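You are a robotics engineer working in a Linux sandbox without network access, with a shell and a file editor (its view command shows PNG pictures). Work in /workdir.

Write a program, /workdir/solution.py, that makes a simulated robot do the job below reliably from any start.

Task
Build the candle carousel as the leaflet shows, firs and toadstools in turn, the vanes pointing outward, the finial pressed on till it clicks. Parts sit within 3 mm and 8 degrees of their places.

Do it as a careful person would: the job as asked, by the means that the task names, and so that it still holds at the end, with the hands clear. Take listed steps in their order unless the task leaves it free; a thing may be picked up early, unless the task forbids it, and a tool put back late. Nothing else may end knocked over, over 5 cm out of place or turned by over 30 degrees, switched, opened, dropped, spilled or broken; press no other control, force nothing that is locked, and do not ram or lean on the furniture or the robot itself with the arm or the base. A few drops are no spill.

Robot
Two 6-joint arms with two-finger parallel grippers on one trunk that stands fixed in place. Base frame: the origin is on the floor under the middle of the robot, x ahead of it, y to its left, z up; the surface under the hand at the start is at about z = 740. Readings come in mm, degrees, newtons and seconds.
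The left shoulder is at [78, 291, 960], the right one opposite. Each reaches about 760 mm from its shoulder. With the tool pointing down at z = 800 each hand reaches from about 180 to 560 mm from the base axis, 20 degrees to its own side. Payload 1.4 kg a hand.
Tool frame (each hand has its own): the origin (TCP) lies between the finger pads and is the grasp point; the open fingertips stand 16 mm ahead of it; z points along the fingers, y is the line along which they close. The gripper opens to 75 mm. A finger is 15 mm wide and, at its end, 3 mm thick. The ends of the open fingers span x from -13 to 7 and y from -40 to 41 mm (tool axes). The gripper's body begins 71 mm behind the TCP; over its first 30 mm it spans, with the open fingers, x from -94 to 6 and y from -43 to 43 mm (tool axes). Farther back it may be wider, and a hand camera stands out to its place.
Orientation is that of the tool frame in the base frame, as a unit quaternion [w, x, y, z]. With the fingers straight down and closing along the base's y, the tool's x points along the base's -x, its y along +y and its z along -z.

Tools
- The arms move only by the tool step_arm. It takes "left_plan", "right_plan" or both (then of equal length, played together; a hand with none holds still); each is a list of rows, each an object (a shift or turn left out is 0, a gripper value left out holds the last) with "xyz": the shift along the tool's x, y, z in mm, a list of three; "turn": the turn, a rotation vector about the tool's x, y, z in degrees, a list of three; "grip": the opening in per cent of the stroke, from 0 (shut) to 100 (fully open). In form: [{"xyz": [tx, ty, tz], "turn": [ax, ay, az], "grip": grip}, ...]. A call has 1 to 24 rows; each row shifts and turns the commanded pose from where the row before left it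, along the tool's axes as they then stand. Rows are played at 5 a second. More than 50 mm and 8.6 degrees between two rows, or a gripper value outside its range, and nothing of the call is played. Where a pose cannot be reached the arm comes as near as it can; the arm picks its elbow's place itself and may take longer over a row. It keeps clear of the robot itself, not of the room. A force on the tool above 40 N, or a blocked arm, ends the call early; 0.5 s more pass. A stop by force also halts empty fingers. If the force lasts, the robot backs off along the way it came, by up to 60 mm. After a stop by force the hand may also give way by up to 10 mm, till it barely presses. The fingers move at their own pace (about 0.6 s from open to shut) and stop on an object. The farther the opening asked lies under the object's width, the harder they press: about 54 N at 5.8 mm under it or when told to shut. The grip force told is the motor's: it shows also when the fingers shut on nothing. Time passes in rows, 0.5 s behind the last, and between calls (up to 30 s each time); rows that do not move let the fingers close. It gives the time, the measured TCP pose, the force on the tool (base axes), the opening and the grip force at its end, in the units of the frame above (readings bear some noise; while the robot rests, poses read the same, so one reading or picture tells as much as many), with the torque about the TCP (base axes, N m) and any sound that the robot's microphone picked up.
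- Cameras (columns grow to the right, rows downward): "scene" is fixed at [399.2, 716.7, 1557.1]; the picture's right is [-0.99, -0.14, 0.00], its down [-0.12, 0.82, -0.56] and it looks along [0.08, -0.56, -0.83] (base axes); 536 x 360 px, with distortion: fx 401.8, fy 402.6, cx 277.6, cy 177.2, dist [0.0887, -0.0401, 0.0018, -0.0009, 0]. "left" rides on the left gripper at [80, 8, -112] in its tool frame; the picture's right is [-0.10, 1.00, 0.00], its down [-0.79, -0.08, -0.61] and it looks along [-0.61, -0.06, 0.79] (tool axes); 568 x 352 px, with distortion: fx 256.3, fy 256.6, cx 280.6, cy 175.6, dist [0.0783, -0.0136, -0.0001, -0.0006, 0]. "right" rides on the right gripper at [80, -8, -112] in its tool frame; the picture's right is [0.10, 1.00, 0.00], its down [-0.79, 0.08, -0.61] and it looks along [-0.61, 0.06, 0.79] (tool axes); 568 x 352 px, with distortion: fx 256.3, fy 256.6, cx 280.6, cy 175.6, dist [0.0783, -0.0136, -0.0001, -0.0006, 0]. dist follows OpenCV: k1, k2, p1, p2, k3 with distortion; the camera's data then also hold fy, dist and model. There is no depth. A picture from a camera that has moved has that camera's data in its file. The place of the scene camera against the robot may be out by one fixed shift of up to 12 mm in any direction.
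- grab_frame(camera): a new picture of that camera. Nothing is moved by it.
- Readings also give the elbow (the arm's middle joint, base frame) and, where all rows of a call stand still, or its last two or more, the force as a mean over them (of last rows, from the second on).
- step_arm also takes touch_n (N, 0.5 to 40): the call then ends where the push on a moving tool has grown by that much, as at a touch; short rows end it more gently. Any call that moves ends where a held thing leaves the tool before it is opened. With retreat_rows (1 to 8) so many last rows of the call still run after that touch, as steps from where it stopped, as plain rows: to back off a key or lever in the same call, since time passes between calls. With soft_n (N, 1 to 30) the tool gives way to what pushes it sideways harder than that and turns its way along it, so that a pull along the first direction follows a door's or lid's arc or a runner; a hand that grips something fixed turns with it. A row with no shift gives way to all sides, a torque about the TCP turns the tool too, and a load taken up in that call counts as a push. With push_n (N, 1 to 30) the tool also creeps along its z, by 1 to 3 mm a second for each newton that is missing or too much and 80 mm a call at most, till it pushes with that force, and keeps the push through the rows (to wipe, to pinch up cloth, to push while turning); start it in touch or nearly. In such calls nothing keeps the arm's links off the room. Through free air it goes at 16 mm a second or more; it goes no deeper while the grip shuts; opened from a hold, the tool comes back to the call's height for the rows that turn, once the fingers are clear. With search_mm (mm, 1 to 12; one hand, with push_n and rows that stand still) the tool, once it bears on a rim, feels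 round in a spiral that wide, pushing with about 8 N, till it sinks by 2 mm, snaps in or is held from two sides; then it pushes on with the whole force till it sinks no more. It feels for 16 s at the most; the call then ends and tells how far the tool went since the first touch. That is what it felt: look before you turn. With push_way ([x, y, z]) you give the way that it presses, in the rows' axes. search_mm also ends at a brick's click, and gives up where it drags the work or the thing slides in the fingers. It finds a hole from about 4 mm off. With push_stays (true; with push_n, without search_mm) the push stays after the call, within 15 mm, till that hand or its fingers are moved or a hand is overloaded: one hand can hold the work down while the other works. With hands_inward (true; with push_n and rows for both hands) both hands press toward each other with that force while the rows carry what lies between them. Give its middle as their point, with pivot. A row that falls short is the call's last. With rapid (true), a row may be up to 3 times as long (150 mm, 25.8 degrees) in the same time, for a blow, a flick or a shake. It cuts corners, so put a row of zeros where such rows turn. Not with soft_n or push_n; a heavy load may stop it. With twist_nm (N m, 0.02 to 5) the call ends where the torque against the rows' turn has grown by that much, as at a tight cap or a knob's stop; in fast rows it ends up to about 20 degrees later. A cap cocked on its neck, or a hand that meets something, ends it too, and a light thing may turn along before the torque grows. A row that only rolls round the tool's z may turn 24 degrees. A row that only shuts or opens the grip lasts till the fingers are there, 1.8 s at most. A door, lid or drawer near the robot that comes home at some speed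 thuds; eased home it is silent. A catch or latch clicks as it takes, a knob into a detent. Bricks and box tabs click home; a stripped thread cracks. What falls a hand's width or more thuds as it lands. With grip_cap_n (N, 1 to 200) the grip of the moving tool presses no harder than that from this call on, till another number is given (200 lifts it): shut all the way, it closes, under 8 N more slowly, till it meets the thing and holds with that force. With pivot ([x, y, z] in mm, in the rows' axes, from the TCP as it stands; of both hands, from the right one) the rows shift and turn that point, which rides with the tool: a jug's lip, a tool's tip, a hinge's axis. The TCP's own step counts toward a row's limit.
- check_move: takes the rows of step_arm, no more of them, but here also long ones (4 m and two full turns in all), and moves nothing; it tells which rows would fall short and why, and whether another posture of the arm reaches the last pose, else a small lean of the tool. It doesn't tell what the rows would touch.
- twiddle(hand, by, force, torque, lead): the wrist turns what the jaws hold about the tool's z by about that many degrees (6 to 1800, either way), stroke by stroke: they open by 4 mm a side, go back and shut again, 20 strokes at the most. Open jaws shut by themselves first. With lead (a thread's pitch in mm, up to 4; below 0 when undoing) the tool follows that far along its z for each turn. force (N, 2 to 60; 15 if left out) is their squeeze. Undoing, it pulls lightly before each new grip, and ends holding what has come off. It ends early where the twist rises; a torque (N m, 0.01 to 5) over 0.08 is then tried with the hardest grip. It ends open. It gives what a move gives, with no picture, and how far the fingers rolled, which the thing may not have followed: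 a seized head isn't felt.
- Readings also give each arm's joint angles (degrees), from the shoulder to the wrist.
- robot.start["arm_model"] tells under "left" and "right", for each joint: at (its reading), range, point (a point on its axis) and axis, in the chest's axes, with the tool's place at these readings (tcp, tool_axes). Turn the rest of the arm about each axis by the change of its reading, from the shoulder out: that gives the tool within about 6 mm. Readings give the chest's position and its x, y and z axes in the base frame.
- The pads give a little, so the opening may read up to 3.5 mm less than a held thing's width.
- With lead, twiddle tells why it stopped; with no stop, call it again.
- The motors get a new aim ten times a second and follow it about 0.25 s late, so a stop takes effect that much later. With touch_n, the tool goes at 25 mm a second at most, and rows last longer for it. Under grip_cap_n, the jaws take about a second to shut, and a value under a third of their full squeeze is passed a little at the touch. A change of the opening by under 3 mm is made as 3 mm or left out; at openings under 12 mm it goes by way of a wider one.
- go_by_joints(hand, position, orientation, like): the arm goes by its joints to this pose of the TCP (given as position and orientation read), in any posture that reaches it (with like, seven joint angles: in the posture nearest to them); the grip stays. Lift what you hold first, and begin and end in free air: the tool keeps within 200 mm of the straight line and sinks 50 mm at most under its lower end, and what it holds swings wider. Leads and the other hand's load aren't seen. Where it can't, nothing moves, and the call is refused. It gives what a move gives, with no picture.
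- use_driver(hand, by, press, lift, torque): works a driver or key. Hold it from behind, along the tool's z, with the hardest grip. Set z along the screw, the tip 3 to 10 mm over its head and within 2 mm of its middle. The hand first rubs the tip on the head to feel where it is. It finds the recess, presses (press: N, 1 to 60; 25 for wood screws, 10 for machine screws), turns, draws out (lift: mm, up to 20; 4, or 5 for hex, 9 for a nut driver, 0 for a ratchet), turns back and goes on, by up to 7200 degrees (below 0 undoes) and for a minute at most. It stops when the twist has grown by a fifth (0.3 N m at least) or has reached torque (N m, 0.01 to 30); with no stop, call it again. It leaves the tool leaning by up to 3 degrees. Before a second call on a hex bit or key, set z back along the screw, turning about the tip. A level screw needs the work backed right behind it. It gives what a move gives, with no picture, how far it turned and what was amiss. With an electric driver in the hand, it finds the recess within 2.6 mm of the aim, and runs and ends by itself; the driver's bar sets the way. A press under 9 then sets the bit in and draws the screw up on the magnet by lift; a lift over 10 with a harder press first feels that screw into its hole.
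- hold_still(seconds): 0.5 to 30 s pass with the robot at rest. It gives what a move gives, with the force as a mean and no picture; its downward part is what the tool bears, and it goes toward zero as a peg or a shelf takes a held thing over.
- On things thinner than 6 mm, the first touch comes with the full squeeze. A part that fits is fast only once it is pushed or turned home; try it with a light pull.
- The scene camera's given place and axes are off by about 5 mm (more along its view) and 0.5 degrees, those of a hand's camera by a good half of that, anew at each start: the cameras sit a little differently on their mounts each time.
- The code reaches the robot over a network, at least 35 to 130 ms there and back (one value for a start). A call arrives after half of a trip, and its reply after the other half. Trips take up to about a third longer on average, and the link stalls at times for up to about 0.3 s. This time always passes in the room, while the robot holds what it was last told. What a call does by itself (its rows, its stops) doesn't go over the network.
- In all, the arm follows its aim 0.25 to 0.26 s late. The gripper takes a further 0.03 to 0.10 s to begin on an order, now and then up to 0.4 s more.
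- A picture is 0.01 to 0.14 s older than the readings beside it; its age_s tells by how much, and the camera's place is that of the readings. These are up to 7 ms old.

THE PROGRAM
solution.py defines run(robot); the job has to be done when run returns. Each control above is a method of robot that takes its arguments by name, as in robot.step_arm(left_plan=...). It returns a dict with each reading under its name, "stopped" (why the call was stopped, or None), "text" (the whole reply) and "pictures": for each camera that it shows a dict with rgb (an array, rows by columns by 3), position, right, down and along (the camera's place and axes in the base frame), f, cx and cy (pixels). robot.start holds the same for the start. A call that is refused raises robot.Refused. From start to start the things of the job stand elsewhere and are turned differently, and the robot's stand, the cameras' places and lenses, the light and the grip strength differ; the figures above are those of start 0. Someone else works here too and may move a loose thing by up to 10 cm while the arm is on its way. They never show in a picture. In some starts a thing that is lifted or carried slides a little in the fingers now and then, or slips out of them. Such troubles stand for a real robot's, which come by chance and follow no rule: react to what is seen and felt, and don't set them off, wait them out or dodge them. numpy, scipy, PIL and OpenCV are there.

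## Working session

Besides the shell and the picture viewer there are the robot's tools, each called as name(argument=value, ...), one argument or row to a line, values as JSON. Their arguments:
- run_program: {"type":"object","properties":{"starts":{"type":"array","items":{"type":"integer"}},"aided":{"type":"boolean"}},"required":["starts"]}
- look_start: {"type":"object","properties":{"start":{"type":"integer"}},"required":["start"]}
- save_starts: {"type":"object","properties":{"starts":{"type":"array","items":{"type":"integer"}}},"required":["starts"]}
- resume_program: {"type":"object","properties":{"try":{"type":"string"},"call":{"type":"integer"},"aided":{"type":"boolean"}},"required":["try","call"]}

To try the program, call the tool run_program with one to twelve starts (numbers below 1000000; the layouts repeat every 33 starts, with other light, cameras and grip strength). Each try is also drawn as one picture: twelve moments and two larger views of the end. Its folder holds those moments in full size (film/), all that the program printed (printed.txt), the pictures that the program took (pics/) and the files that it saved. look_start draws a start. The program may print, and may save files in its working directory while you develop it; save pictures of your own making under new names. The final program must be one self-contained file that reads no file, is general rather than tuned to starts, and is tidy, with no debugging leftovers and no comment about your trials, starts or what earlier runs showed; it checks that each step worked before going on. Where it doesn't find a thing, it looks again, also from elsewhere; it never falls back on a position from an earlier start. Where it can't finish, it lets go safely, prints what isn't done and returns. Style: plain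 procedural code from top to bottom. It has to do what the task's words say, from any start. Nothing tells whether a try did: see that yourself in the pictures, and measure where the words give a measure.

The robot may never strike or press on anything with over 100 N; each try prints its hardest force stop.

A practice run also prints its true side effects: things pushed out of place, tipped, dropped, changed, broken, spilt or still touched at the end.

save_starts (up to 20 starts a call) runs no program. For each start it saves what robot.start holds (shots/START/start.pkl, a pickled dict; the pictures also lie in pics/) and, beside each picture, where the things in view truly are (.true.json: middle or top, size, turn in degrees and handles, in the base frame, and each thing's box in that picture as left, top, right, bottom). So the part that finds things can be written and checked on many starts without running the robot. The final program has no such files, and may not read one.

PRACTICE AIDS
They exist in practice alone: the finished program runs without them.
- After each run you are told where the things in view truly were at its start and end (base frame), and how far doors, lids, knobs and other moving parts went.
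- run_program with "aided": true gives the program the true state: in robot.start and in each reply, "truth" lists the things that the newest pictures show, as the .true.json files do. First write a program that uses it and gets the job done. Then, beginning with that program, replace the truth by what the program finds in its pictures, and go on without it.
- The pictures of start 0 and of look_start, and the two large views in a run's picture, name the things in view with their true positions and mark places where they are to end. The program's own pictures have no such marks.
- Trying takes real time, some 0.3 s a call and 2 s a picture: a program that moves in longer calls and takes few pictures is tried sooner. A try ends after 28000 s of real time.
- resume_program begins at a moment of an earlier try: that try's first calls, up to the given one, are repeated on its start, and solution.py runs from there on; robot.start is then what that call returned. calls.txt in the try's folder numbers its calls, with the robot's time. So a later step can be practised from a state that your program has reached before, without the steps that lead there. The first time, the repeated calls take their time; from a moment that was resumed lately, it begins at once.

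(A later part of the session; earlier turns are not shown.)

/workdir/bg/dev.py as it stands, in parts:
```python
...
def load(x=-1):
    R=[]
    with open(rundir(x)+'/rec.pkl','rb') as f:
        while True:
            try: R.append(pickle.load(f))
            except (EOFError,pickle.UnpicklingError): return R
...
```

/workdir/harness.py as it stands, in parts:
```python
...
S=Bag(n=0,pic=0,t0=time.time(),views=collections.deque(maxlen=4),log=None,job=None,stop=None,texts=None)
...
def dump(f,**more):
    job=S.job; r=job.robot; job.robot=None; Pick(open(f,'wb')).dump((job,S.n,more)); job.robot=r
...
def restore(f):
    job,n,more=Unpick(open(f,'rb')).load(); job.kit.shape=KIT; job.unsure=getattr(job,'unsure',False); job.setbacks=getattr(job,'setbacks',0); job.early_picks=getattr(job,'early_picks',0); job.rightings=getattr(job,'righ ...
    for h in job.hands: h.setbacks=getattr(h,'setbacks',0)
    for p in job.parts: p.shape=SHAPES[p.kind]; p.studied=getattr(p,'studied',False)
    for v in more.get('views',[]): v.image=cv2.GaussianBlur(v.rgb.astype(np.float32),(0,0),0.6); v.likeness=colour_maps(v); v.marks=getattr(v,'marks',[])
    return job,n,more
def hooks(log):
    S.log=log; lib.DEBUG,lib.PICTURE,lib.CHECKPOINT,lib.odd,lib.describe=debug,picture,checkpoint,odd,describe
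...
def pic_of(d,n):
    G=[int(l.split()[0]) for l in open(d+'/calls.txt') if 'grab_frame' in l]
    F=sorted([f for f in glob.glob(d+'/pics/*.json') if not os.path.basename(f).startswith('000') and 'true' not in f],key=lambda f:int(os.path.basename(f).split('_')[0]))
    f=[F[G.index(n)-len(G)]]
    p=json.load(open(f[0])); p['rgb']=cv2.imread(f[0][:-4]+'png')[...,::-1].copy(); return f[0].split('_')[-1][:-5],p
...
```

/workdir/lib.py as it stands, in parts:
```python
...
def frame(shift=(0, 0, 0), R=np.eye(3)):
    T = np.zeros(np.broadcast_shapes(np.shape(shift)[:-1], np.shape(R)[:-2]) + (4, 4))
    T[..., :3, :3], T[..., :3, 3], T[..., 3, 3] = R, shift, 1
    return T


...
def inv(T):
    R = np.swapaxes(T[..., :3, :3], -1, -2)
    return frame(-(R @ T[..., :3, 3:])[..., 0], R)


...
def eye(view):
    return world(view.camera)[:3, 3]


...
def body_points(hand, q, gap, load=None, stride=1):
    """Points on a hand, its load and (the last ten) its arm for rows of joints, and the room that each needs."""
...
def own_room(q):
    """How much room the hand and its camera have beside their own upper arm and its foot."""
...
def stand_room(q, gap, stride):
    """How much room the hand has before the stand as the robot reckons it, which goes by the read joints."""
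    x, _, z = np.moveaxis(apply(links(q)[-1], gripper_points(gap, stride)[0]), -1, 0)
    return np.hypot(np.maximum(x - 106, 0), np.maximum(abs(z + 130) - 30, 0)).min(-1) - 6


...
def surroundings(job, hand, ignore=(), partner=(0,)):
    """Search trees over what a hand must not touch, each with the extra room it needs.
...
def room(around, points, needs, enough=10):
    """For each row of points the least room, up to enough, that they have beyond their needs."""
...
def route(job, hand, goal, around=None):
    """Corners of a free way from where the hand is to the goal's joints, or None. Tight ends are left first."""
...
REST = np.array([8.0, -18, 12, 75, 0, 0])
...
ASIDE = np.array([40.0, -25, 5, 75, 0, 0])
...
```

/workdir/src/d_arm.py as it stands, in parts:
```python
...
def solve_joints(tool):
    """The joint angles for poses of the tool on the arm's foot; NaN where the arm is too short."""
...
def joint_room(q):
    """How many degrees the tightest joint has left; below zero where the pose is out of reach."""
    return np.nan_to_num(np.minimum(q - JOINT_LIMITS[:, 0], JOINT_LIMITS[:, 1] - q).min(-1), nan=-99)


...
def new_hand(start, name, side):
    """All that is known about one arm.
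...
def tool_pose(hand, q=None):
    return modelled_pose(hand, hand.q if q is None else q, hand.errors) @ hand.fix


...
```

run_program(
  starts=[301,306,311,316,321,326],
)

```text
start 301: the program ran to its end; ended at 2473 s after 1284 calls; force stops 0; side effects: none; picture: runs/038_start301/film.png
truly, at the start (base frame, mm): spindle turntable middle [628.0, 204.0, 824.0], turned 37.0 degrees; fir figure middle [581.0, 439.0, 767.0], turned 135.0 degrees; toadstool figure middle [433.0, 315.0, 769.0], turned 118.0 degrees; fir figure middle [415.0, 471.0, 751.0], turned 39.0 degrees; toadstool figure middle [339.0, 143.0, 769.0], turned -147.0 degrees; turned pillar middle [574.0, 369.0, 810.0], turned -90.0 degrees; turned pillar middle [574.0, 313.0, 810.0], turned -90.0 degrees; top beam middle [389.0, 281.0, 753.0], turned -90.0 degrees; small candle middle [374.0, 91.0, 780.0], turned -90.0 degrees; small candle middle [374.0, 41.0, 780.0], turned -90.0 degrees; small candle middle [374.0, -9.0, 780.0], turned -90.0 degrees; small candle middle [374.0, -59.0, 780.0], turned -90.0 degrees; fan hub middle [325.0, -146.0, 773.0], turned -144.0 degrees; fan vane middle [474.0, -184.0, 764.0], turned -90.0 degrees; fan vane middle [540.0, -184.0, 764.0], turned -90.0 degrees; fan vane middle [633.0, -165.0, 757.0], turned 139.0 degrees
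truly, at the end (base frame, mm): spindle turntable middle [538.0, 16.0, 832.0], turned -12.0 degrees; fir figure middle [519.0, 43.0, 811.0], turned 106.0 degrees; toadstool figure middle [565.0, 34.0, 804.0], turned -10.0 degrees; toadstool figure middle [510.0, -3.0, 803.0], turned 166.0 degrees; turned pillar middle [538.0, -52.0, 814.0], turned -101.0 degrees; turned pillar middle [538.0, 84.0, 814.0], turned -109.0 degrees; top beam middle [538.0, 16.0, 866.0], turned -90.0 degrees; small candle middle [592.0, 70.0, 798.0], turned -81.0 degrees; small candle middle [484.0, 70.0, 798.0], turned -89.0 degrees; small candle middle [484.0, -38.0, 798.0], turned -79.0 degrees; fan hub middle [537.0, 15.0, 911.0], turned 94.0 degrees; fan vane middle [594.0, -12.0, 912.0], turned -26.0 degrees; fan vane middle [533.0, 78.0, 912.0], turned 94.0 degrees; fan vane middle [486.0, -21.0, 910.0], turned -145.0 degrees; fan vane middle [589.0, 51.0, 913.0], turned 34.0 degrees; fan vane middle [542.0, -47.0, 911.0], turned -86.0 degrees
Setback: the vane does not go home
Setback: the left hand did not get to its goal
Setback: the left hand did not get to its goal
Setback: the left hand did not get to its goal
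Setback: the left hand did not get to its goal
Setback: the left hand did not get to its goal
Setback: the left hand did not get to its goal
Setback: the left hand did not get to its goal
Setback: the left hand did not get to its goal
Setback: the left hand did not get to its goal
Setback: the left hand did not get to its goal
Setback: the left hand did not get to its goal
Setback: the left hand did not get to its goal
Setback: the left hand did not get to its goal
Setback: the left hand did not get to its goal
Setback: the left hand did not get to its goal
Setback: the left hand did not get to its goal
Setback: the left hand did not get to its goal
Setback: the left hand did not get to its goal
Setback: the left hand did not get to its goal
Setback: the left hand did not get to its goal
Setback: the left hand did not get to its goal
Setback: the left hand did not get to its goal
Setback: the left hand did not get to its goal
Setback: the left hand did not get to its goal
Setback: the left hand did not get to its goal
Setback: the left hand did not get to its goal
Setback: the left hand did not get to its goal
Setback: the left hand did not get to its goal
Setback: the left hand did not get to its goal
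Not done: these parts are not in their places: {'finial': 1}

start 306: the program ran to its end; ended at 2870 s after 1508 calls; force stops 1, the hardest at 40 N; side effects: none; picture: runs/038_start306/film.png
truly, at the start (base frame, mm): spindle turntable middle [583.0, 312.0, 824.0], turned -65.0 degrees; fir figure middle [459.0, 465.0, 776.0], turned -144.0 degrees; toadstool figure middle [373.0, 402.0, 769.0], turned 2.0 degrees; fir figure middle [443.0, 394.0, 776.0], turned 129.0 degrees; toadstool figure middle [296.0, 308.0, 769.0], turned 46.0 degrees; turned pillar middle [524.0, 469.0, 810.0], turned -90.0 degrees; turned pillar middle [524.0, 413.0, 810.0], turned -90.0 degrees; top beam middle [339.0, 381.0, 753.0], turned -90.0 degrees; small candle middle [324.0, 191.0, 780.0], turned -90.0 degrees; small candle middle [324.0, 141.0, 780.0], turned -90.0 degrees; small candle middle [324.0, 91.0, 780.0], turned -90.0 degrees; small candle middle [324.0, 41.0, 780.0], turned -90.0 degrees; fan hub middle [334.0, -74.0, 773.0], turned -90.0 degrees; fan vane middle [424.0, -84.0, 764.0], turned -90.0 degrees; fan vane middle [286.0, 32.0, 759.0], turned -97.0 degrees; fan vane middle [548.0, -105.0, 759.0], turned -124.0 degrees
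truly, at the end (base frame, mm): spindle turntable middle [487.0, 117.0, 832.0], turned -72.0 degrees; fir figure middle [458.0, 132.0, 811.0], turned 178.0 degrees; toadstool figure middle [502.0, 146.0, 803.0], turned 6.0 degrees; fir figure middle [516.0, 102.0, 811.0], turned 67.0 degrees; toadstool figure middle [472.0, 87.0, 804.0], turned 25.0 degrees; turned pillar middle [487.0, 49.0, 814.0], turned -121.0 degrees; turned pillar middle [487.0, 185.0, 814.0], turned -121.0 degrees; top beam middle [487.0, 117.0, 867.0], turned 90.0 degrees; small candle middle [433.0, 63.0, 798.0], turned -109.0 degrees; small candle middle [433.0, 170.0, 798.0], turned -100.0 degrees; small candle middle [540.0, 63.0, 798.0], turned -62.0 degrees; small candle middle [541.0, 170.0, 798.0], turned -59.0 degrees; fan hub middle [487.0, 118.0, 911.0], turned -61.0 degrees; fan vane middle [454.0, 64.0, 912.0], turned -121.0 degrees; fan vane middle [424.0, 119.0, 911.0], turned 179.0 degrees; fan vane middle [549.0, 117.0, 912.0], turned -1.0 degrees
Setback: the fir does not come up
Setback: the fir is not where it was
Setback: no fir is to be seen
Setback: no fir is to be seen
The carousel is built.

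start 311: the program ran to its end; ended at 2688 s after 1345 calls; force stops 0; side effects: none; picture: runs/038_start311/film.png
truly, at the start (base frame, mm): spindle turntable middle [659.0, 409.0, 806.0], turned 77.0 degrees; fir figure middle [398.0, 441.0, 776.0], turned -67.0 degrees; toadstool figure middle [460.0, 303.0, 769.0], turned -168.0 degrees; fir figure middle [351.0, 520.0, 751.0], turned -7.0 degrees; toadstool figure middle [290.0, 322.0, 769.0], turned -15.0 degrees; turned pillar middle [524.0, 419.0, 810.0], turned -90.0 degrees; turned pillar middle [524.0, 363.0, 810.0], turned -90.0 degrees; top beam middle [339.0, 331.0, 753.0], turned -90.0 degrees; small candle middle [324.0, 141.0, 780.0], turned -90.0 degrees; small candle middle [324.0, 91.0, 780.0], turned -90.0 degrees; small candle middle [324.0, 41.0, 780.0], turned -90.0 degrees; small candle middle [324.0, -9.0, 780.0], turned -90.0 degrees; fan hub middle [294.0, -133.0, 773.0], turned 101.0 degrees; fan vane middle [424.0, -134.0, 764.0], turned -90.0 degrees; fan vane middle [493.0, -150.0, 759.0], turned -94.0 degrees; fan vane middle [556.0, -134.0, 764.0], turned -90.0 degrees
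truly, at the end (base frame, mm): spindle turntable middle [487.0, 66.0, 832.0], turned 55.0 degrees; toadstool figure middle [520.0, 72.0, 803.0], turned -154.0 degrees; fir figure middle [493.0, 34.0, 811.0], turned -56.0 degrees; toadstool figure middle [455.0, 60.0, 803.0], turned -24.0 degrees; turned pillar middle [488.0, -2.0, 814.0], turned -89.0 degrees; turned pillar middle [488.0, 134.0, 814.0], turned -120.0 degrees; top beam middle [488.0, 65.0, 866.0], turned -90.0 degrees; small candle middle [542.0, 12.0, 798.0], turned -60.0 degrees; small candle middle [541.0, 120.0, 798.0], turned -71.0 degrees; small candle middle [434.0, 120.0, 798.0], turned -69.0 degrees; small candle middle [434.0, 12.0, 798.0], turned -80.0 degrees; fan hub middle [487.0, 66.0, 911.0], turned 128.0 degrees; fan vane middle [425.0, 57.0, 911.0], turned -172.0 degrees; fan vane middle [549.0, 75.0, 911.0], turned 8.0 degrees; fan vane middle [464.0, 8.0, 911.0], turned -112.0 degrees; fan vane middle [448.0, 116.0, 911.0], turned 128.0 degrees
Setback: the turntable is not where it was
Setback: the right hand did not get the toadstool
Setback: the left hand does not get round the fir
Setback: the left hand does not get round the fir
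Setback: the fingers did not close well on the fir
Setback: the right camera cannot see the place of the vane
The carousel is built.

start 316: the program ran to its end; ended at 2853 s after 1431 calls; force stops 0; side effects: none; picture: runs/038_start316/film.png
truly, at the start (base frame, mm): spindle turntable middle [535.0, 323.0, 824.0], turned -139.0 degrees; fir figure middle [417.0, 555.0, 767.0], turned 133.0 degrees; toadstool figure middle [331.0, 434.0, 769.0], turned 43.0 degrees; fir figure middle [408.0, 386.0, 776.0], turned 12.0 degrees; toadstool figure middle [244.0, 312.0, 769.0], turned -49.0 degrees; turned pillar middle [474.0, 469.0, 810.0], turned -90.0 degrees; turned pillar middle [474.0, 413.0, 810.0], turned -90.0 degrees; top beam middle [289.0, 381.0, 753.0], turned -90.0 degrees; small candle middle [274.0, 191.0, 780.0], turned -90.0 degrees; small candle middle [274.0, 141.0, 780.0], turned -90.0 degrees; small candle middle [274.0, 91.0, 780.0], turned -90.0 degrees; small candle middle [274.0, 41.0, 780.0], turned -90.0 degrees; fan hub middle [250.0, -20.0, 773.0], turned 8.0 degrees; fan vane middle [374.0, -84.0, 764.0], turned -90.0 degrees; fan vane middle [440.0, -84.0, 764.0], turned -90.0 degrees; fan vane middle [570.0, -55.0, 754.0], turned 14.0 degrees
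truly, at the end (base frame, mm): spindle turntable middle [438.0, 116.0, 832.0], turned 28.0 degrees; fir figure middle [469.0, 106.0, 810.0], turned -99.0 degrees; toadstool figure middle [428.0, 85.0, 803.0], turned -130.0 degrees; fir figure middle [407.0, 126.0, 811.0], turned -8.0 degrees; toadstool figure middle [448.0, 147.0, 804.0], turned 109.0 degrees; turned pillar middle [438.0, 48.0, 814.0], turned -109.0 degrees; turned pillar middle [438.0, 184.0, 814.0], turned -121.0 degrees; top beam middle [438.0, 116.0, 866.0], turned 90.0 degrees; small candle middle [384.0, 63.0, 798.0], turned -111.0 degrees; small candle middle [384.0, 170.0, 798.0], turned -100.0 degrees; small candle middle [492.0, 63.0, 798.0], turned -33.0 degrees; small candle middle [491.0, 170.0, 798.0], turned -59.0 degrees; fan hub middle [439.0, 116.0, 911.0], turned 60.0 degrees; fan vane middle [408.0, 61.0, 911.0], turned -120.0 degrees; fan vane middle [471.0, 61.0, 911.0], turned -60.0 degrees; fan vane middle [376.0, 115.0, 912.0], turned -180.0 degrees
Setback: the fingers did not close well on the fir
Setback: the candle does not go into its place
The carousel is built.

start 321: the program ran to its end; ended at 2643 s after 1350 calls; force stops 0; side effects: none; picture: runs/038_start321/film.png
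truly, at the start (base frame, mm): spindle turntable middle [679.0, 267.0, 824.0], turned 2.0 degrees; fir figure middle [482.0, 409.0, 776.0], turned 90.0 degrees; toadstool figure middle [568.0, 292.0, 769.0], turned 70.0 degrees; fir figure middle [403.0, 420.0, 776.0], turned -164.0 degrees; toadstool figure middle [388.0, 284.0, 769.0], turned -9.0 degrees; turned pillar middle [624.0, 419.0, 810.0], turned -90.0 degrees; turned pillar middle [624.0, 363.0, 810.0], turned -90.0 degrees; top beam middle [444.0, 356.0, 753.0], turned -92.0 degrees; small candle middle [424.0, 141.0, 780.0], turned -90.0 degrees; small candle middle [424.0, 91.0, 780.0], turned -90.0 degrees; small candle middle [424.0, 41.0, 780.0], turned -90.0 degrees; small candle middle [424.0, -9.0, 780.0], turned -90.0 degrees; fan hub middle [384.0, -115.0, 773.0], turned -80.0 degrees; fan vane middle [524.0, -134.0, 764.0], turned -90.0 degrees; fan vane middle [601.0, -85.0, 757.0], turned 114.0 degrees; fan vane middle [691.0, -132.0, 750.0], turned 4.0 degrees
truly, at the end (base frame, mm): spindle turntable middle [587.0, 67.0, 832.0], turned 54.0 degrees; fir figure middle [555.0, 61.0, 811.0], turned 115.0 degrees; toadstool figure middle [582.0, 99.0, 803.0], turned 28.0 degrees; fir figure middle [620.0, 72.0, 811.0], turned -116.0 degrees; toadstool figure middle [592.0, 34.0, 804.0], turned 42.0 degrees; turned pillar middle [588.0, -2.0, 814.0], turned -101.0 degrees; turned pillar middle [588.0, 134.0, 814.0], turned -109.0 degrees; top beam middle [587.0, 66.0, 866.0], turned 90.0 degrees; small candle middle [534.0, 13.0, 798.0], turned -111.0 degrees; small candle middle [642.0, 120.0, 798.0], turned -131.0 degrees; small candle middle [534.0, 120.0, 798.0], turned -89.0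 degrees; small candle middle [642.0, 13.0, 798.0], turned -66.0 degrees; fan hub middle [587.0, 67.0, 911.0], turned -2.0 degrees; fan vane middle [616.0, 11.0, 912.0], turned -62.0 degrees; fan vane middle [558.0, 123.0, 911.0], turned 118.0 degrees; fan vane middle [524.0, 70.0, 911.0], turned 178.0 degrees
Setback: the right camera cannot see the place of the fir
The carousel is built.

start 326: the program ran to its end; ended at 2410 s after 1200 calls; force stops 0; side effects: none; picture: runs/038_start326/film.png
truly, at the start (base frame, mm): spindle turntable middle [550.0, 146.0, 824.0], turned -107.0 degrees; fir figure middle [456.0, 339.0, 776.0], turned 135.0 degrees; toadstool figure middle [395.0, 198.0, 769.0], turned 131.0 degrees; fir figure middle [467.0, 250.0, 776.0], turned -18.0 degrees; toadstool figure middle [283.0, 86.0, 769.0], turned -147.0 degrees; turned pillar middle [524.0, 319.0, 810.0], turned -90.0 degrees; turned pillar middle [524.0, 263.0, 810.0], turned -90.0 degrees; top beam middle [325.0, 324.0, 753.0], turned 134.0 degrees; small candle middle [324.0, 41.0, 780.0], turned -90.0 degrees; small candle middle [324.0, -9.0, 780.0], turned -90.0 degrees; small candle middle [324.0, -59.0, 780.0], turned -90.0 degrees; small candle middle [324.0, -109.0, 780.0], turned -90.0 degrees; fan hub middle [313.0, -211.0, 773.0], turned 153.0 degrees; fan vane middle [424.0, -234.0, 764.0], turned -90.0 degrees; fan vane middle [490.0, -234.0, 764.0], turned -90.0 degrees; fan vane middle [607.0, -236.0, 755.0], turned -64.0 degrees
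truly, at the end (base frame, mm): spindle turntable middle [488.0, -35.0, 832.0], turned -124.0 degrees; fir figure middle [494.0, -67.0, 810.0], turned 152.0 degrees; toadstool figure middle [455.0, -41.0, 804.0], turned 133.0 degrees; fir figure middle [481.0, -3.0, 811.0], turned -90.0 degrees; toadstool figure middle [520.0, -29.0, 803.0], turned -103.0 degrees; turned pillar middle [488.0, 33.0, 814.0], turned -120.0 degrees; turned pillar middle [488.0, -103.0, 814.0], turned -90.0 degrees; top beam middle [488.0, -35.0, 866.0], turned -90.0 degrees; small candle middle [434.0, 20.0, 798.0], turned -100.0 degrees; small candle middle [434.0, -88.0, 798.0], turned -79.0 degrees; small candle middle [541.0, -88.0, 798.0], turned -99.0 degrees; small candle middle [541.0, 19.0, 798.0], turned -120.0 degrees; fan hub middle [489.0, -35.0, 911.0], turned 179.0 degrees; fan vane middle [456.0, -89.0, 911.0], turned -121.0 degrees; fan vane middle [519.0, -91.0, 911.0], turned -61.0 degrees; fan vane middle [521.0, 18.0, 912.0], turned 59.0 degrees
Setback: the right hand was stopped on its way to the beam
Setback: the left hand does not get round the vane
The carousel is built.
```

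```bash
cd /workdir; ls runs/038_start301; grep -v grab_frame runs/038_start301/calls.txt | tail -75 | cut -c1-260; grep -n -B32 -A12 "did not get to its goal" src/e_move.py
```

```text
calls.txt
film
film.png
pics
printed.txt
solution.py
1153 2210.0 s step_arm
1154 2215.4 s step_arm
1157 2216.9 s step_arm
1158 2222.3 s step_arm
1161 2224.2 s step_arm
1162 2229.6 s step_arm
1165 2230.9 s step_arm
1166 2231.7 s step_arm
1167 2232.7 s step_arm
1168 2235.2 s step_arm
1171 2240.8 s step_arm
1173 2245.0 s step_arm
1174 2249.4 s step_arm
1177 2255.4 s step_arm
1178 2259.5 s step_arm
1179 2264.1 s step_arm
1182 2269.9 s step_arm
1185 2276.1 s step_arm
1188 2282.3 s step_arm
1191 2284.1 s step_arm
1194 2288.7 s step_arm
1195 2292.2 s step_arm
1198 2293.8 s step_arm
1199 2294.9 s step_arm
1200 2297.4 s step_arm
1203 2309.0 s step_arm
1204 2310.1 s step_arm
1205 2315.8 s step_arm
1206 2318.2 s step_arm
1208 2319.2 s step_arm
1209 2324.7 s step_arm
1211 2325.8 s step_arm
1212 2331.2 s step_arm
1214 2332.3 s step_arm
1215 2336.1 s step_arm
1218 2338.8 s step_arm
1219 2343.9 s step_arm
1220 2350.1 s step_arm
1221 2352.5 s step_arm
1222 2353.3 s go_by_joints
1224 2360.0 s step_arm
1225 2361.2 s step_arm
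1226 2361.9 s step_arm
1227 2363.9 s step_arm
1229 2367.8 s step_arm
1230 2369.8 s step_arm
1231 2376.2 s step_arm
1232 2381.4 s step_arm
1235 2382.5 s step_arm
1236 2387.8 s step_arm
1239 2389.6 s step_arm
1240 2395.0 s step_arm
1243 2397.1 s step_arm
1244 2402.5 s step_arm
1247 2404.4 s step_arm
1248 2409.8 s step_arm
1251 2411.6 s step_arm
1252 2412.4 s step_arm
1253 2413.3 s step_arm
1254 2415.9 s step_arm
1257 2420.1 s step_arm
1259 2423.0 s step_arm
1260 2428.6 s step_arm
1261 2429.6 s step_arm
1264 2430.9 s step_arm
1265 2436.2 s step_arm
1268 2442.1 s step_arm
1271 2443.5 s step_arm
1274 2447.7 s step_arm
1275 2451.2 s step_arm
1278 2452.4 s step_arm
1279 2453.4 s step_arm
1280 2456.0 s step_arm
1283 2471.5 s step_arm
1284 2472.9 s step_arm
221-
222-
223-def route(job, hand, goal, around=None):
224-    """Corners of a free way from where the hand is to the goal's joints, or None. Tight ends are left first."""
225-    around, load = around or surroundings(job, hand), load_points(hand)
226-
227-    def spare(q, enough=15, stride=1):
228-        return room_at(hand, around, q, hand.gap, load, stride, enough)
229-
230-    for growth, escape in ((0.25, False), (0.25, True), (0.1, False), (0.1, True), (0.1, True)):
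231-        out, back = (way_out(hand, end, spare) if escape else [end] for end in (hand.q, goal))
232-        way = free_way(hand, out[-1], back[-1], spare, growth)
233-        if way is not None:
234-            DEBUG('route', growth, escape, spare(np.array([hand.q, goal])), len(out), len(way), len(back), quiet=growth > .2)  #DEV
235-            return [*out[1:], *way, *back[-2::-1]]
236-    DEBUG('no route', spare(np.array([hand.q, goal])), hand.q, goal)  #DEV
237-    return None
238-
239-
240-REST = np.array([8.0, -18, 12, 75, 0, 0])
241-
242-
243-def follow(job, hand, corners, step=36):
244-    path = [q for a, b in zip([hand.aim, *corners], corners) for q in between(a, b, step)]
245-    return play(job, hand, path)
246-
247-
248-def travel(job, hand, goal):
249-    """Goes to the goal's joints by a free way."""
250-    corners = route(job, hand, goal) if joint_room(goal) > -4 else None
251-    if corners is None or not follow(job, hand, corners):
252-        hand.shunned.append(np.nan_to_num(goal))
253:        raise Setback(f'the {hand.name} hand did not get to its goal')
254-
255-
256-def visit(job, hand, goals, partner=(0,)):
257-    """Goes to the first of many rows of joints that has room and a free way to it. Returns whether there was one."""
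258-    around = surroundings(job, hand, partner=partner)
259-    roomy = (q for q in goals if room_at(hand, around, q[None], hand.gap, load_points(hand), 1, 15)[0] > 14)
260-    for _, goal in zip(range(6), roomy):
261-        corners = route(job, hand, goal, around)
262-        if corners is not None and follow(job, hand, corners):
263-            return True
264-    return False
265-
```

View /workdir/runs/038_start301/film.png

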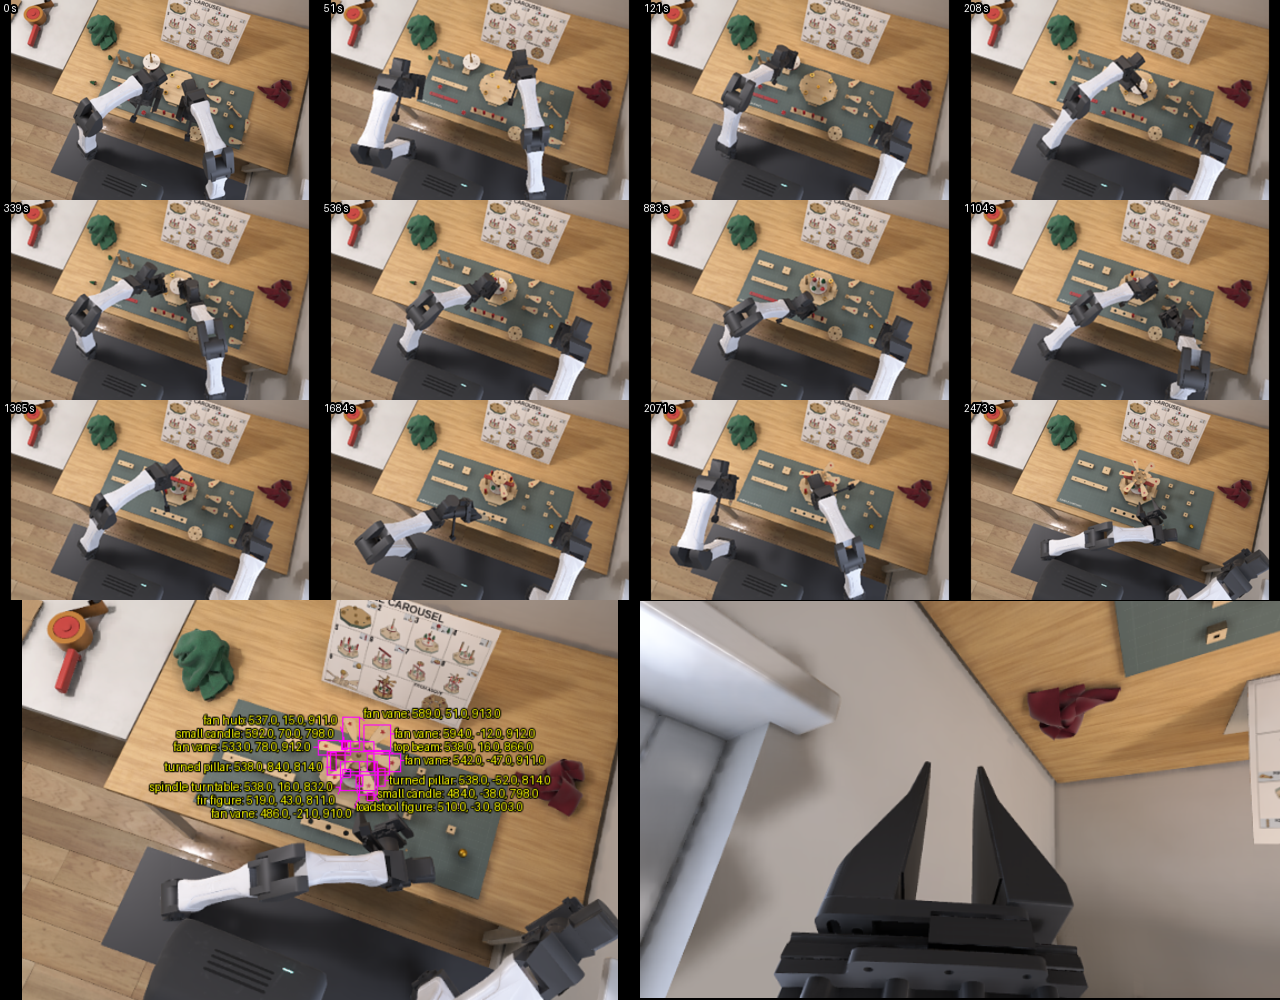

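```bash
cd /workdir; sed -n 1,310p src/e_move.py
```

```text
# ---------------------------------------------------------------- keeping clear of things

def thinned(points, step):
    """Fewer of a gripper's points: so far apart near the fingertips, and wider with the distance from them."""
    level = np.round(np.log2(1 + norm(points) / 30))[:, None]
    return points[np.unique(np.c_[np.round(points / step / 2 ** level), level], axis=0, return_index=True)[1]]


GRIPPER = RANDOM.permutation([(*point, side) for side, body in ((-1, FINGERS[-1]), (1, FINGERS[1]), (0, PALM))
                              for point in thinned(body.skin, 2.5)])
ARM_RADIUS = 55
STAND_POINTS = skin([block((80, 166), (-430, 430), (800, 860))], 8)


def leaflet_on(ends, back):
    """A search tree over the face of the leaflet, from the two ends of its foot and the way it leans."""
    along, up = grid(np.linspace(0, 1, 80), np.arange(0, 300, 6))
    return cKDTree(ends[0] + np.outer(along, ends[1] - ends[0]) + np.outer(up, UP + 0.33 * back))


def gripper_points(gap, stride=1):
    """Points on a gripper with one gap or several, and how much room each of them needs."""
    points, sides = GRIPPER[::stride, :3], GRIPPER[::stride, 3:]
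    return points + np.multiply.outer(gap, sides / 2 * Y), 1.5 + norm(points) / 16


def body_points(hand, q, gap, load=None, stride=1):
    """Points on a hand, its load and (the last ten) its arm for rows of joints, and the room that each needs."""
    points, needs = gripper_points(gap, stride)
    load = np.zeros((0, 3)) if load is None else load[::stride]
    _, elbow, _, wrist, tool = (nudged(hand.origin, hand.errors[6:]) @ link for link in links(q + hand.errors[:6]))
    groups = [apply(tool @ hand.fix, points), apply(tool @ hand.fix, load),
              apply(elbow, np.outer(np.linspace(0, 1, 7), FOREARM)), apply(wrist, block(0, 0, (0, 45, 80)))]
    return np.concatenate(groups, 1), np.r_[needs, [1.5] * len(load), [ARM_RADIUS] * 10]


def own_room(q):
    """How much room the hand and its camera have beside their own upper arm and its foot."""
    shoulder, *_, tool = links(q)
    points = apply(inv(shoulder) @ tool, [(104, 24, -122), (104, -24, -122), (0, 0, 10)])
    beside_arm = norm(points - np.clip(points[..., 2:], -80, UPPER_ARM) * UP) - ARM_RADIUS
    points = apply(tool, block((72, 104), (-24, 24), -122))
    return np.minimum(beside_arm.min(-1), norm(points - np.clip(points[..., 2:], -100, 30) * UP).min(-1) - 66)


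def stand_room(q, gap, stride):
    """How much room the hand has before the stand as the robot reckons it, which goes by the read joints."""
    x, _, z = np.moveaxis(apply(links(q)[-1], gripper_points(gap, stride)[0]), -1, 0)
    return np.hypot(np.maximum(x - 106, 0), np.maximum(abs(z + 130) - 30, 0)).min(-1) - 6


def floor_height(points):
    """The height of the mat, or of the table beside it."""
    x, y = points[..., 0], points[..., 1]
    return np.where((x > MAT_X[0] - 3) & (x < MAT_X[1] + 3) & (abs(y) < MAT_Y[1] + 3), 0, TABLE_Z)


def surroundings(job, hand, ignore=(), partner=(0,)):
    """Search trees over what a hand must not touch, each with the extra room it needs.

    The other arm counts where it is, lowered by each of the heights under partner; with none, it and its load don't.
    """
    second = other(job, hand)
    ignore = [*ignore, hand.held, None if partner else second.held]
    things = [apply(world(part), part.shape.skin) for part in job.parts if part not in ignore]
    fixed = [KIT.skin[KIT.skin[:, 2] > 1], job.leaflet.data, apply(job.stand.T, STAND_POINTS)]
    clouds = [(np.concatenate(fixed + things), 0)]
    if partner:
        points = body_points(second, second.q[None], second.gap)[0] - np.outer(partner, UP)[:, None]
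        clouds += [(points[:, :-10].reshape(-1, 3), 28), (points[:, -10:].reshape(-1, 3), ARM_RADIUS + 20)]
    return [Bag(tree=cKDTree(cloud, balanced_tree=False), extra=extra, low=cloud.min(0), high=cloud.max(0))
            for cloud, extra in clouds]


def room(around, points, needs, enough=10):
    """For each row of points the least room, up to enough, that they have beyond their needs."""
    spare = points[..., 2] - floor_height(points) - (needs - 2)
    for cloud in around:
        reach = needs + cloud.extra + enough
        near = ((points > cloud.low - reach[:, None]) & (points < cloud.high + reach[:, None])).all(-1)
        for group in (near & (needs < 6), near & (needs >= 6) & (needs < 30), near & (needs >= 30)):
            if group.any():
                column = np.nonzero(group)[1]
                distance = cloud.tree.query(points[group], distance_upper_bound=reach[column].max())[0]
                spare[group] = np.minimum(spare[group], distance - needs[column] - cloud.extra)
    return np.minimum(spare.min(-1), enough)


def room_at(hand, around, q, gap, load=None, stride=1, enough=10):
    """The least room that an arm has, for each row of its joints."""
    return np.min([room(around, *body_points(hand, q, gap, load, stride), enough), own_room(q),
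                   stand_room(q, gap, stride)], 0)


def load_points(hand):
    return None if hand.held is None else apply(hand.held.T, hand.held.shape.skin[::3])


def between(a, b, step):
    """Rows of joints from a to b, about so many mm apart at the hand, that start and end gently."""
    poses = links(a + np.linspace(0, 1, 9)[:, None] * (b - a))[-1]
    steps = offset(poses[:-1], poses[1:])
    length = 8 * np.maximum(norm(steps[:, :3]), 5 * norm(steps[:, 3:])).max()
    share = np.linspace(0, 1, int(1.5 * length / step) + 2)[1:, None]
    return a + share ** 2 * (3 - 2 * share) * (b - a)


# ---------------------------------------------------------------- moving

def record(job, reply):
    for hand in job.hands:
        hand.q = solve_joints(inv(hand.foot) @ read_pose(reply, hand.name))
        hand.gap, hand.force = reply[hand.name + '_finger_gap'], np.array(reply[hand.name + '_force'])
        hand.tool = node(tool_pose(hand))
        if hand.held is not None:
            hand.held.parent = hand.tool
    return reply


def forget(job, part):
    """Drops a part, and what it carries, from the known ones, and notes where to look for it."""
    for rider in riders(job, part):
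        forget(job, rider)
    job.parts.remove(part)
    job.last_seen = apply(world(part), part.shape.middle)
    for hand in job.hands:
        hand.held = None if hand.held is part else hand.held


def riders(job, wheel):
    return [part for part in job.parts if part.parent is wheel]


def regain(job, hand):
    """Gives the arm a known aim again, just above where it stands, after a call that ended early."""
    aim = joints_for(hand, at(0, 0, 3) @ tool_pose(hand))
    hand.aim = np.clip(aim if joint_room(aim) > -4 else hand.q, *(JOINT_LIMITS + (1, -1)).T)
    pose = hand.foot @ links(hand.aim)[-1]
    x, y, z, w = Rotation.from_matrix(pose[:3, :3]).as_quat().tolist()
    try:
        record(job, job.robot.go_by_joints(hand=hand.name, position=pose[:3, 3].tolist(), orientation=[w, x, y, z]))
    except job.robot.Refused:
        hand.aim = hand.q.copy()


def row_size(a, b):
    """The step between two rows of joints, as a share of the longest that is allowed."""
    step = offset(links(a)[-1], links(b)[-1])
    return max(norm(step[:3]) / 47, norm(step[3:]) / 8.1)


def play(job, hand, path):
    """Commands rows of joints. Returns whether they were all played."""
    if not np.isfinite(path).all():
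        return False
    path = [np.clip(q, *(JOINT_LIMITS + (-4, 4)).T) for q in path]
    path = [q for a, b in zip([hand.aim, *path], path)
            for q in np.linspace(a, b, 2 if row_size(a, b) < 1 else int(1.3 * row_size(a, b)) + 2)[1:]]
    for first in range(0, len(path), 24):
        poses = links(np.array([hand.aim, *path[first:first + 24]]))[-1]
        steps = inv(poses[:-1]) @ poses[1:]
        plan = [dict(xyz=step[:3, 3].tolist(), turn=turn_vector(step).tolist()) for step in steps]
        reply = record(job, job.robot.step_arm(**{hand.name + '_plan': plan}))
        hand.aim = np.array(path[first + len(plan) - 1])
        job.clicked |= 'snap' in reply['text'] or 'click' in reply['text']
        job.unsure |= 'thud' in reply['text']
        if reply['stopped'] or 'out of reach' in reply['text']:
            DEBUG('STOP', hand.name, reply['stopped'], odd(reply))  #DEV
            regain(job, hand)
            return False
    return True


def waysides(hand, q):
    """Rows of joints by which a hand may leave a pose, or come to it."""
    tool = tool_pose(hand, q)
    outward = unit(tool[:3, 3] * (1, 1, 0))
    poses = [at(0, 0, lift) @ tool for lift in (50, 100, 170)] + [at(0, 0, 20) @ tool @ at(0, 0, -60)]
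    poses += [frame(40 * outward + 60 * UP) @ tool, frame(50 * outward + 10 * UP) @ tool]
    tucked = [q + share * (np.r_[q[0], REST[1:]] - q) for share in (0.4, 1)]
    return [q] + [way for way in [*joints_for(hand, np.array(poses)), *tucked] if joint_room(way) > -2]


def way_out(hand, q, spare):
    """Rows of joints that lead from a pose to ever more room, found by trying short moves at random."""
    chain = [q]
    for size in (8, 14, 24, 40, 50):
        tool, here = tool_pose(hand, chain[-1]), spare(chain[-1][None], 30)[0]
        drift = RANDOM.dirichlet((1, 1), 80) @ [UP, -tool[:3, 2]]
        steps = RANDOM.normal(size=(80, 6)) * size * (0.5, 0.5, 0.5, 0.2, 0.2, 0.2) + np.c_[size * drift, 0 * drift]
        rows = joints_for(hand, nudged(tool, steps))
        rows = rows[(joint_room(rows) > min(-2, joint_room(q))) & (here < 30)]
        roomiest = rows[np.argsort(-spare(rows, 60, 5))[:6]] if len(rows) else []
        chain += next(([row] for row in roomiest if spare(between(chain[-1], row, 8), 30).min() > here - 0.7), [])
    return chain


def free_way(hand, start, goal, spare, growth):
    """Corners of a short way on which the room grows by so much per mm from its ends, or None."""
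    ends, known = np.array([start, goal]), {}
    least = spare(ends)

    def is_free(a, b):
        path = between(a, b, 18)
        distances = norm(links(path)[-1][:, None, :3, 3] - links(ends)[-1][:, :3, 3])
        wanted = np.minimum(14, (least + growth * distances).min(1))
        return all((spare(path[k::4]) >= wanted[k::4] - 1).all() for k in range(min(4, len(path))))

    ways = [[start, a, b, goal] for a in waysides(hand, start) for b in waysides(hand, goal)]
    ways += [[start, a, REST * (hand.side * share, 1, 1, 1, 1, 1), b, goal] for _, a, b, _ in ways for share in (-3, 1)]
    for way in sorted(ways, key=lambda way: norm(np.diff(way, axis=0)).sum() + 5 * len(way)):
        legs = {(a.tobytes(), b.tobytes()): (a, b) for a, b in zip(way, way[1:]) if norm(a - b) > 1e-6}
        for key, leg in legs.items():
            if key not in known and all(known.get(key, True) for key in legs):
                known[key] = is_free(*leg)
        if all(known.get(key, False) for key in legs):
            return [b for a, b in legs.values()]
    return None


def route(job, hand, goal, around=None):
    """Corners of a free way from where the hand is to the goal's joints, or None. Tight ends are left first."""
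    around, load = around or surroundings(job, hand), load_points(hand)

    def spare(q, enough=15, stride=1):
        return room_at(hand, around, q, hand.gap, load, stride, enough)

    for growth, escape in ((0.25, False), (0.25, True), (0.1, False), (0.1, True), (0.1, True)):
        out, back = (way_out(hand, end, spare) if escape else [end] for end in (hand.q, goal))
        way = free_way(hand, out[-1], back[-1], spare, growth)
        if way is not None:
            DEBUG('route', growth, escape, spare(np.array([hand.q, goal])), len(out), len(way), len(back), quiet=growth > .2)  #DEV
            return [*out[1:], *way, *back[-2::-1]]
    DEBUG('no route', spare(np.array([hand.q, goal])), hand.q, goal)  #DEV
    return None


REST = np.array([8.0, -18, 12, 75, 0, 0])


def follow(job, hand, corners, step=36):
    path = [q for a, b in zip([hand.aim, *corners], corners) for q in between(a, b, step)]
    return play(job, hand, path)


def travel(job, hand, goal):
    """Goes to the goal's joints by a free way."""
    corners = route(job, hand, goal) if joint_room(goal) > -4 else None
    if corners is None or not follow(job, hand, corners):
        hand.shunned.append(np.nan_to_num(goal))
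        raise Setback(f'the {hand.name} hand did not get to its goal')


def visit(job, hand, goals, partner=(0,)):
    """Goes to the first of many rows of joints that has room and a free way to it. Returns whether there was one."""
    around = surroundings(job, hand, partner=partner)
    roomy = (q for q in goals if room_at(hand, around, q[None], hand.gap, load_points(hand), 1, 15)[0] > 14)
    for _, goal in zip(range(6), roomy):
        corners = route(job, hand, goal, around)
        if corners is not None and follow(job, hand, corners):
            return True
    return False


def rest(job, hand):
    hand.fix = np.eye(4)
    if norm(hand.aim - REST * (hand.side, 1, 1, 1, 1, 1)) > 1:
        travel(job, hand, REST * (hand.side, 1, 1, 1, 1, 1))


def set_grip(job, hand, gap):
    record(job, job.robot.step_arm(**{hand.name + '_plan': [dict(grip=float(np.clip(gap / 0.75, 0, 100)))]}))


LAG = np.array([0.25, 0.5, 0.45, 0.35, 0.4, 0.3])
SHAKE = np.array([0.3, 0.7, -0.5, 0.5, -0.45, 0.35])


def line_to(hand, goal, rows, pivot=(0, 0, 0)):
    """Rows of joints that take the tool straight to a pose."""
    start = tool_pose(hand)
    return joints_for(hand, nudged(start, np.linspace(0, 1, rows + 1)[1:, None] * offset(start, goal, pivot), pivot))


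def glide(job, hand, goal, step=8, tremble=0, slack=4):
    """Moves straight to a pose, with each joint aimed ahead by what its friction makes it lag."""
    way = offset(tool_pose(hand), goal)
    path = line_to(hand, goal, int(max(norm(way[:3]), 4 * norm(way[3:])) / step) + 2)
    if joint_room(path).min() < -slack:
        return False
    return play(job, hand, shaken(path + LAG * np.clip((path[-1] - hand.q) / 0.15, -1, 1), tremble, 0))


def shaken(path, first, last):
    """A path with a fading tremble on it, which frees the joints from their friction."""
    sizes = np.minimum(np.linspace(first, last, len(path)), 0.95 / row_size(path[0] - SHAKE, path[0] + SHAKE))
    return path + (sizes * (-1) ** np.arange(len(path)))[:, None] * SHAKE


def run_up(hand, goal, way, tremble):
    """Rows of joints that tremble a way off a pose and then come to it briskly, which ends alike each time."""
    line = joints_for(hand, frame(np.outer(np.linspace(1, 0, 4 if norm(way) < 15 else 7), way)) @ goal)
    if joint_room(line).min() < -4:
        raise Setback(f'the {hand.name} hand cannot reach its goal')
    lead = LAG * np.clip((line[-1] - line[0]) / 0.15, -1, 1)
    return np.r_[line[:1], shaken(np.tile(line[0], (23 - len(line), 1)), tremble, 1), line[:1], line[1:] + lead]
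```

```bash
cd /workdir; ls runs/038_start301/pics | tail -12; cat runs/038_start301/pics/$(ls runs/038_start301/pics | grep left.json | sort -n | tail -1); tail -3 runs/038_start301/calls.txt; ls -d runs/*_start{37,70,103,136,169,202,235} 2>/dev/null
```

```text
985_right.json
985_right.png
988_right.json
988_right.png
991_right.json
991_right.png
992_right.json
992_right.png
998_left.json
998_left.png
999_right.json
999_right.png
{"position": [324.6, -64.9, 1051.9], "right": [0.4941, -0.7827, 0.3787], "down": [-0.6324, -0.6224, -0.4612], "along": [0.5967, -0.0116, -0.8025], "f": 256.3, "cx": 280.6, "cy": 175.6, "fy": 256.6, "dist": [0.0783, -0.0136, -0.0001, -0.0006, 0], "model": "radial", "age_s": 0.05}1282 2456.2 s grab_frame
1283 2471.5 s step_arm
1284 2472.9 s step_arm
runs/018_start37
runs/034_start202
```

```bash
cd /workdir; cat > t.py <<'E'
from harness import *
d='/workdir/runs/038_start301'
cks=sorted(glob.glob('/workdir/runs/034_start202/ck*.pkl'))
job,n,_=restore(cks[-2]); S.job=job; hooks(sys.stdout)
print(n,[(p.kind,p.seat is not None) for p in job.parts if p.seat is None])
st=pickle.load(open('/workdir/shots/0/start.pkl','rb'))
for c in (1257+1,1262,1263,1266,1267,1272,1273,1276,1277,1281,1282):
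  try: name,p=pic_of(d,c)
  except Exception as e: continue
  h=job.hands[name=='right']
  cam=frame(p['position'],Rotation.from_matrix(np.transpose([p['right'],p['down'],p['along']])).as_matrix())
  m=new_hand(st,name,h.side).mount
  h.q=h.aim=solve_joints(inv(h.foot)@cam@inv(m)); h.held=None; h.fix=np.eye(4); h.gap=35
  print(c,name,h.q.round(1),joint_room(h.q))
L,R=job.hands
ar=surroundings(job,L)
for q in (L.q,):
    pts,needs=body_points(L,q[None],L.gap)
    print('room',[room([a],pts,needs,60) for a in ar],own_room(q[None]),stand_room(q[None],35,1),tool_pose(L)[:3,3])
t=time.time(); print(route(job,L,REST),time.time()-t)
R.q=R.aim=ASIDE*(-1,1,1,1,1,1)
t=time.time(); print(route(job,L,REST),time.time()-t)
pickle.dump(0,open('/dev/null','wb'))
E
OMP_NUM_THREADS=1 python3 t.py; grep -n "JOINT_LIMITS =" -A3 src/d_arm.py
```

```text
1340 [('finial', False)]
1258 left [-82.3  12.   20.2  49.4  40.9  90.3] 21.720632300812156
1262 right [ 12.4  38.5 -16.7  16.5  58.5 -41.2] 13.474467558940127
1263 left [-60.5  52.8 -26.8  49.3  68.3  75.9] 3.6677892719562237
1266 left [-60.   52.2 -22.   43.1  67.9  77.4] 4.116175327887888
1267 right [ 12.4  38.5 -16.6  16.5  58.6 -41.2] 13.420057299115534
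1272 left [-60.6  53.5 -21.7  42.6  68.   76.9] 4.003879913934725
1273 right [ 12.4  38.6 -16.6  16.6  58.6 -41.3] 13.401607918059923
1276 left [-60.9  55.8 -21.8  41.3  69.   76.6] 2.991677361635084
1277 right [ 12.4  38.6 -16.6  16.6  58.6 -41.3] 13.384775969353278
1281 left [-65.7  58.6 -31.8  60.7  69.4  63.2] 2.564042788875227
1282 right [ 12.5  38.6 -16.6  16.6  58.6 -41.2] 13.396689871598916
room [array([31.8]), array([60.]), array([32.73])] [126.53] [95.57] [-120.26  -71.81  189.6 ]
 0 no route [15. 15.] [-65.7 58.6 -31.8 60.7 69.4 63.2] [8. -18. 12. 75. 0. 0.]
None 0.35669922828674316
. 0 route 0.25 False [15. 15.] 1 2 1
[array([-65.66,  27.94, -14.27,  66.4 ,  41.66,  37.92]), array([  8., -18.,  12.,  75.,   0.,   0.])] 0.06437015533447266
6:JOINT_LIMITS = np.array([(-115, 115), (-75, 110), (-60, 79), (-83, 83), (-72, 72), (-112, 112)])
7-UPPER_ARM, FOREARM, WRIST_LINK = 264.0, np.array([245.0, 0, 60]), 74.0
8-FLANGE = at(166.3, 0, -44) @ spin(90, Y)
9-
```

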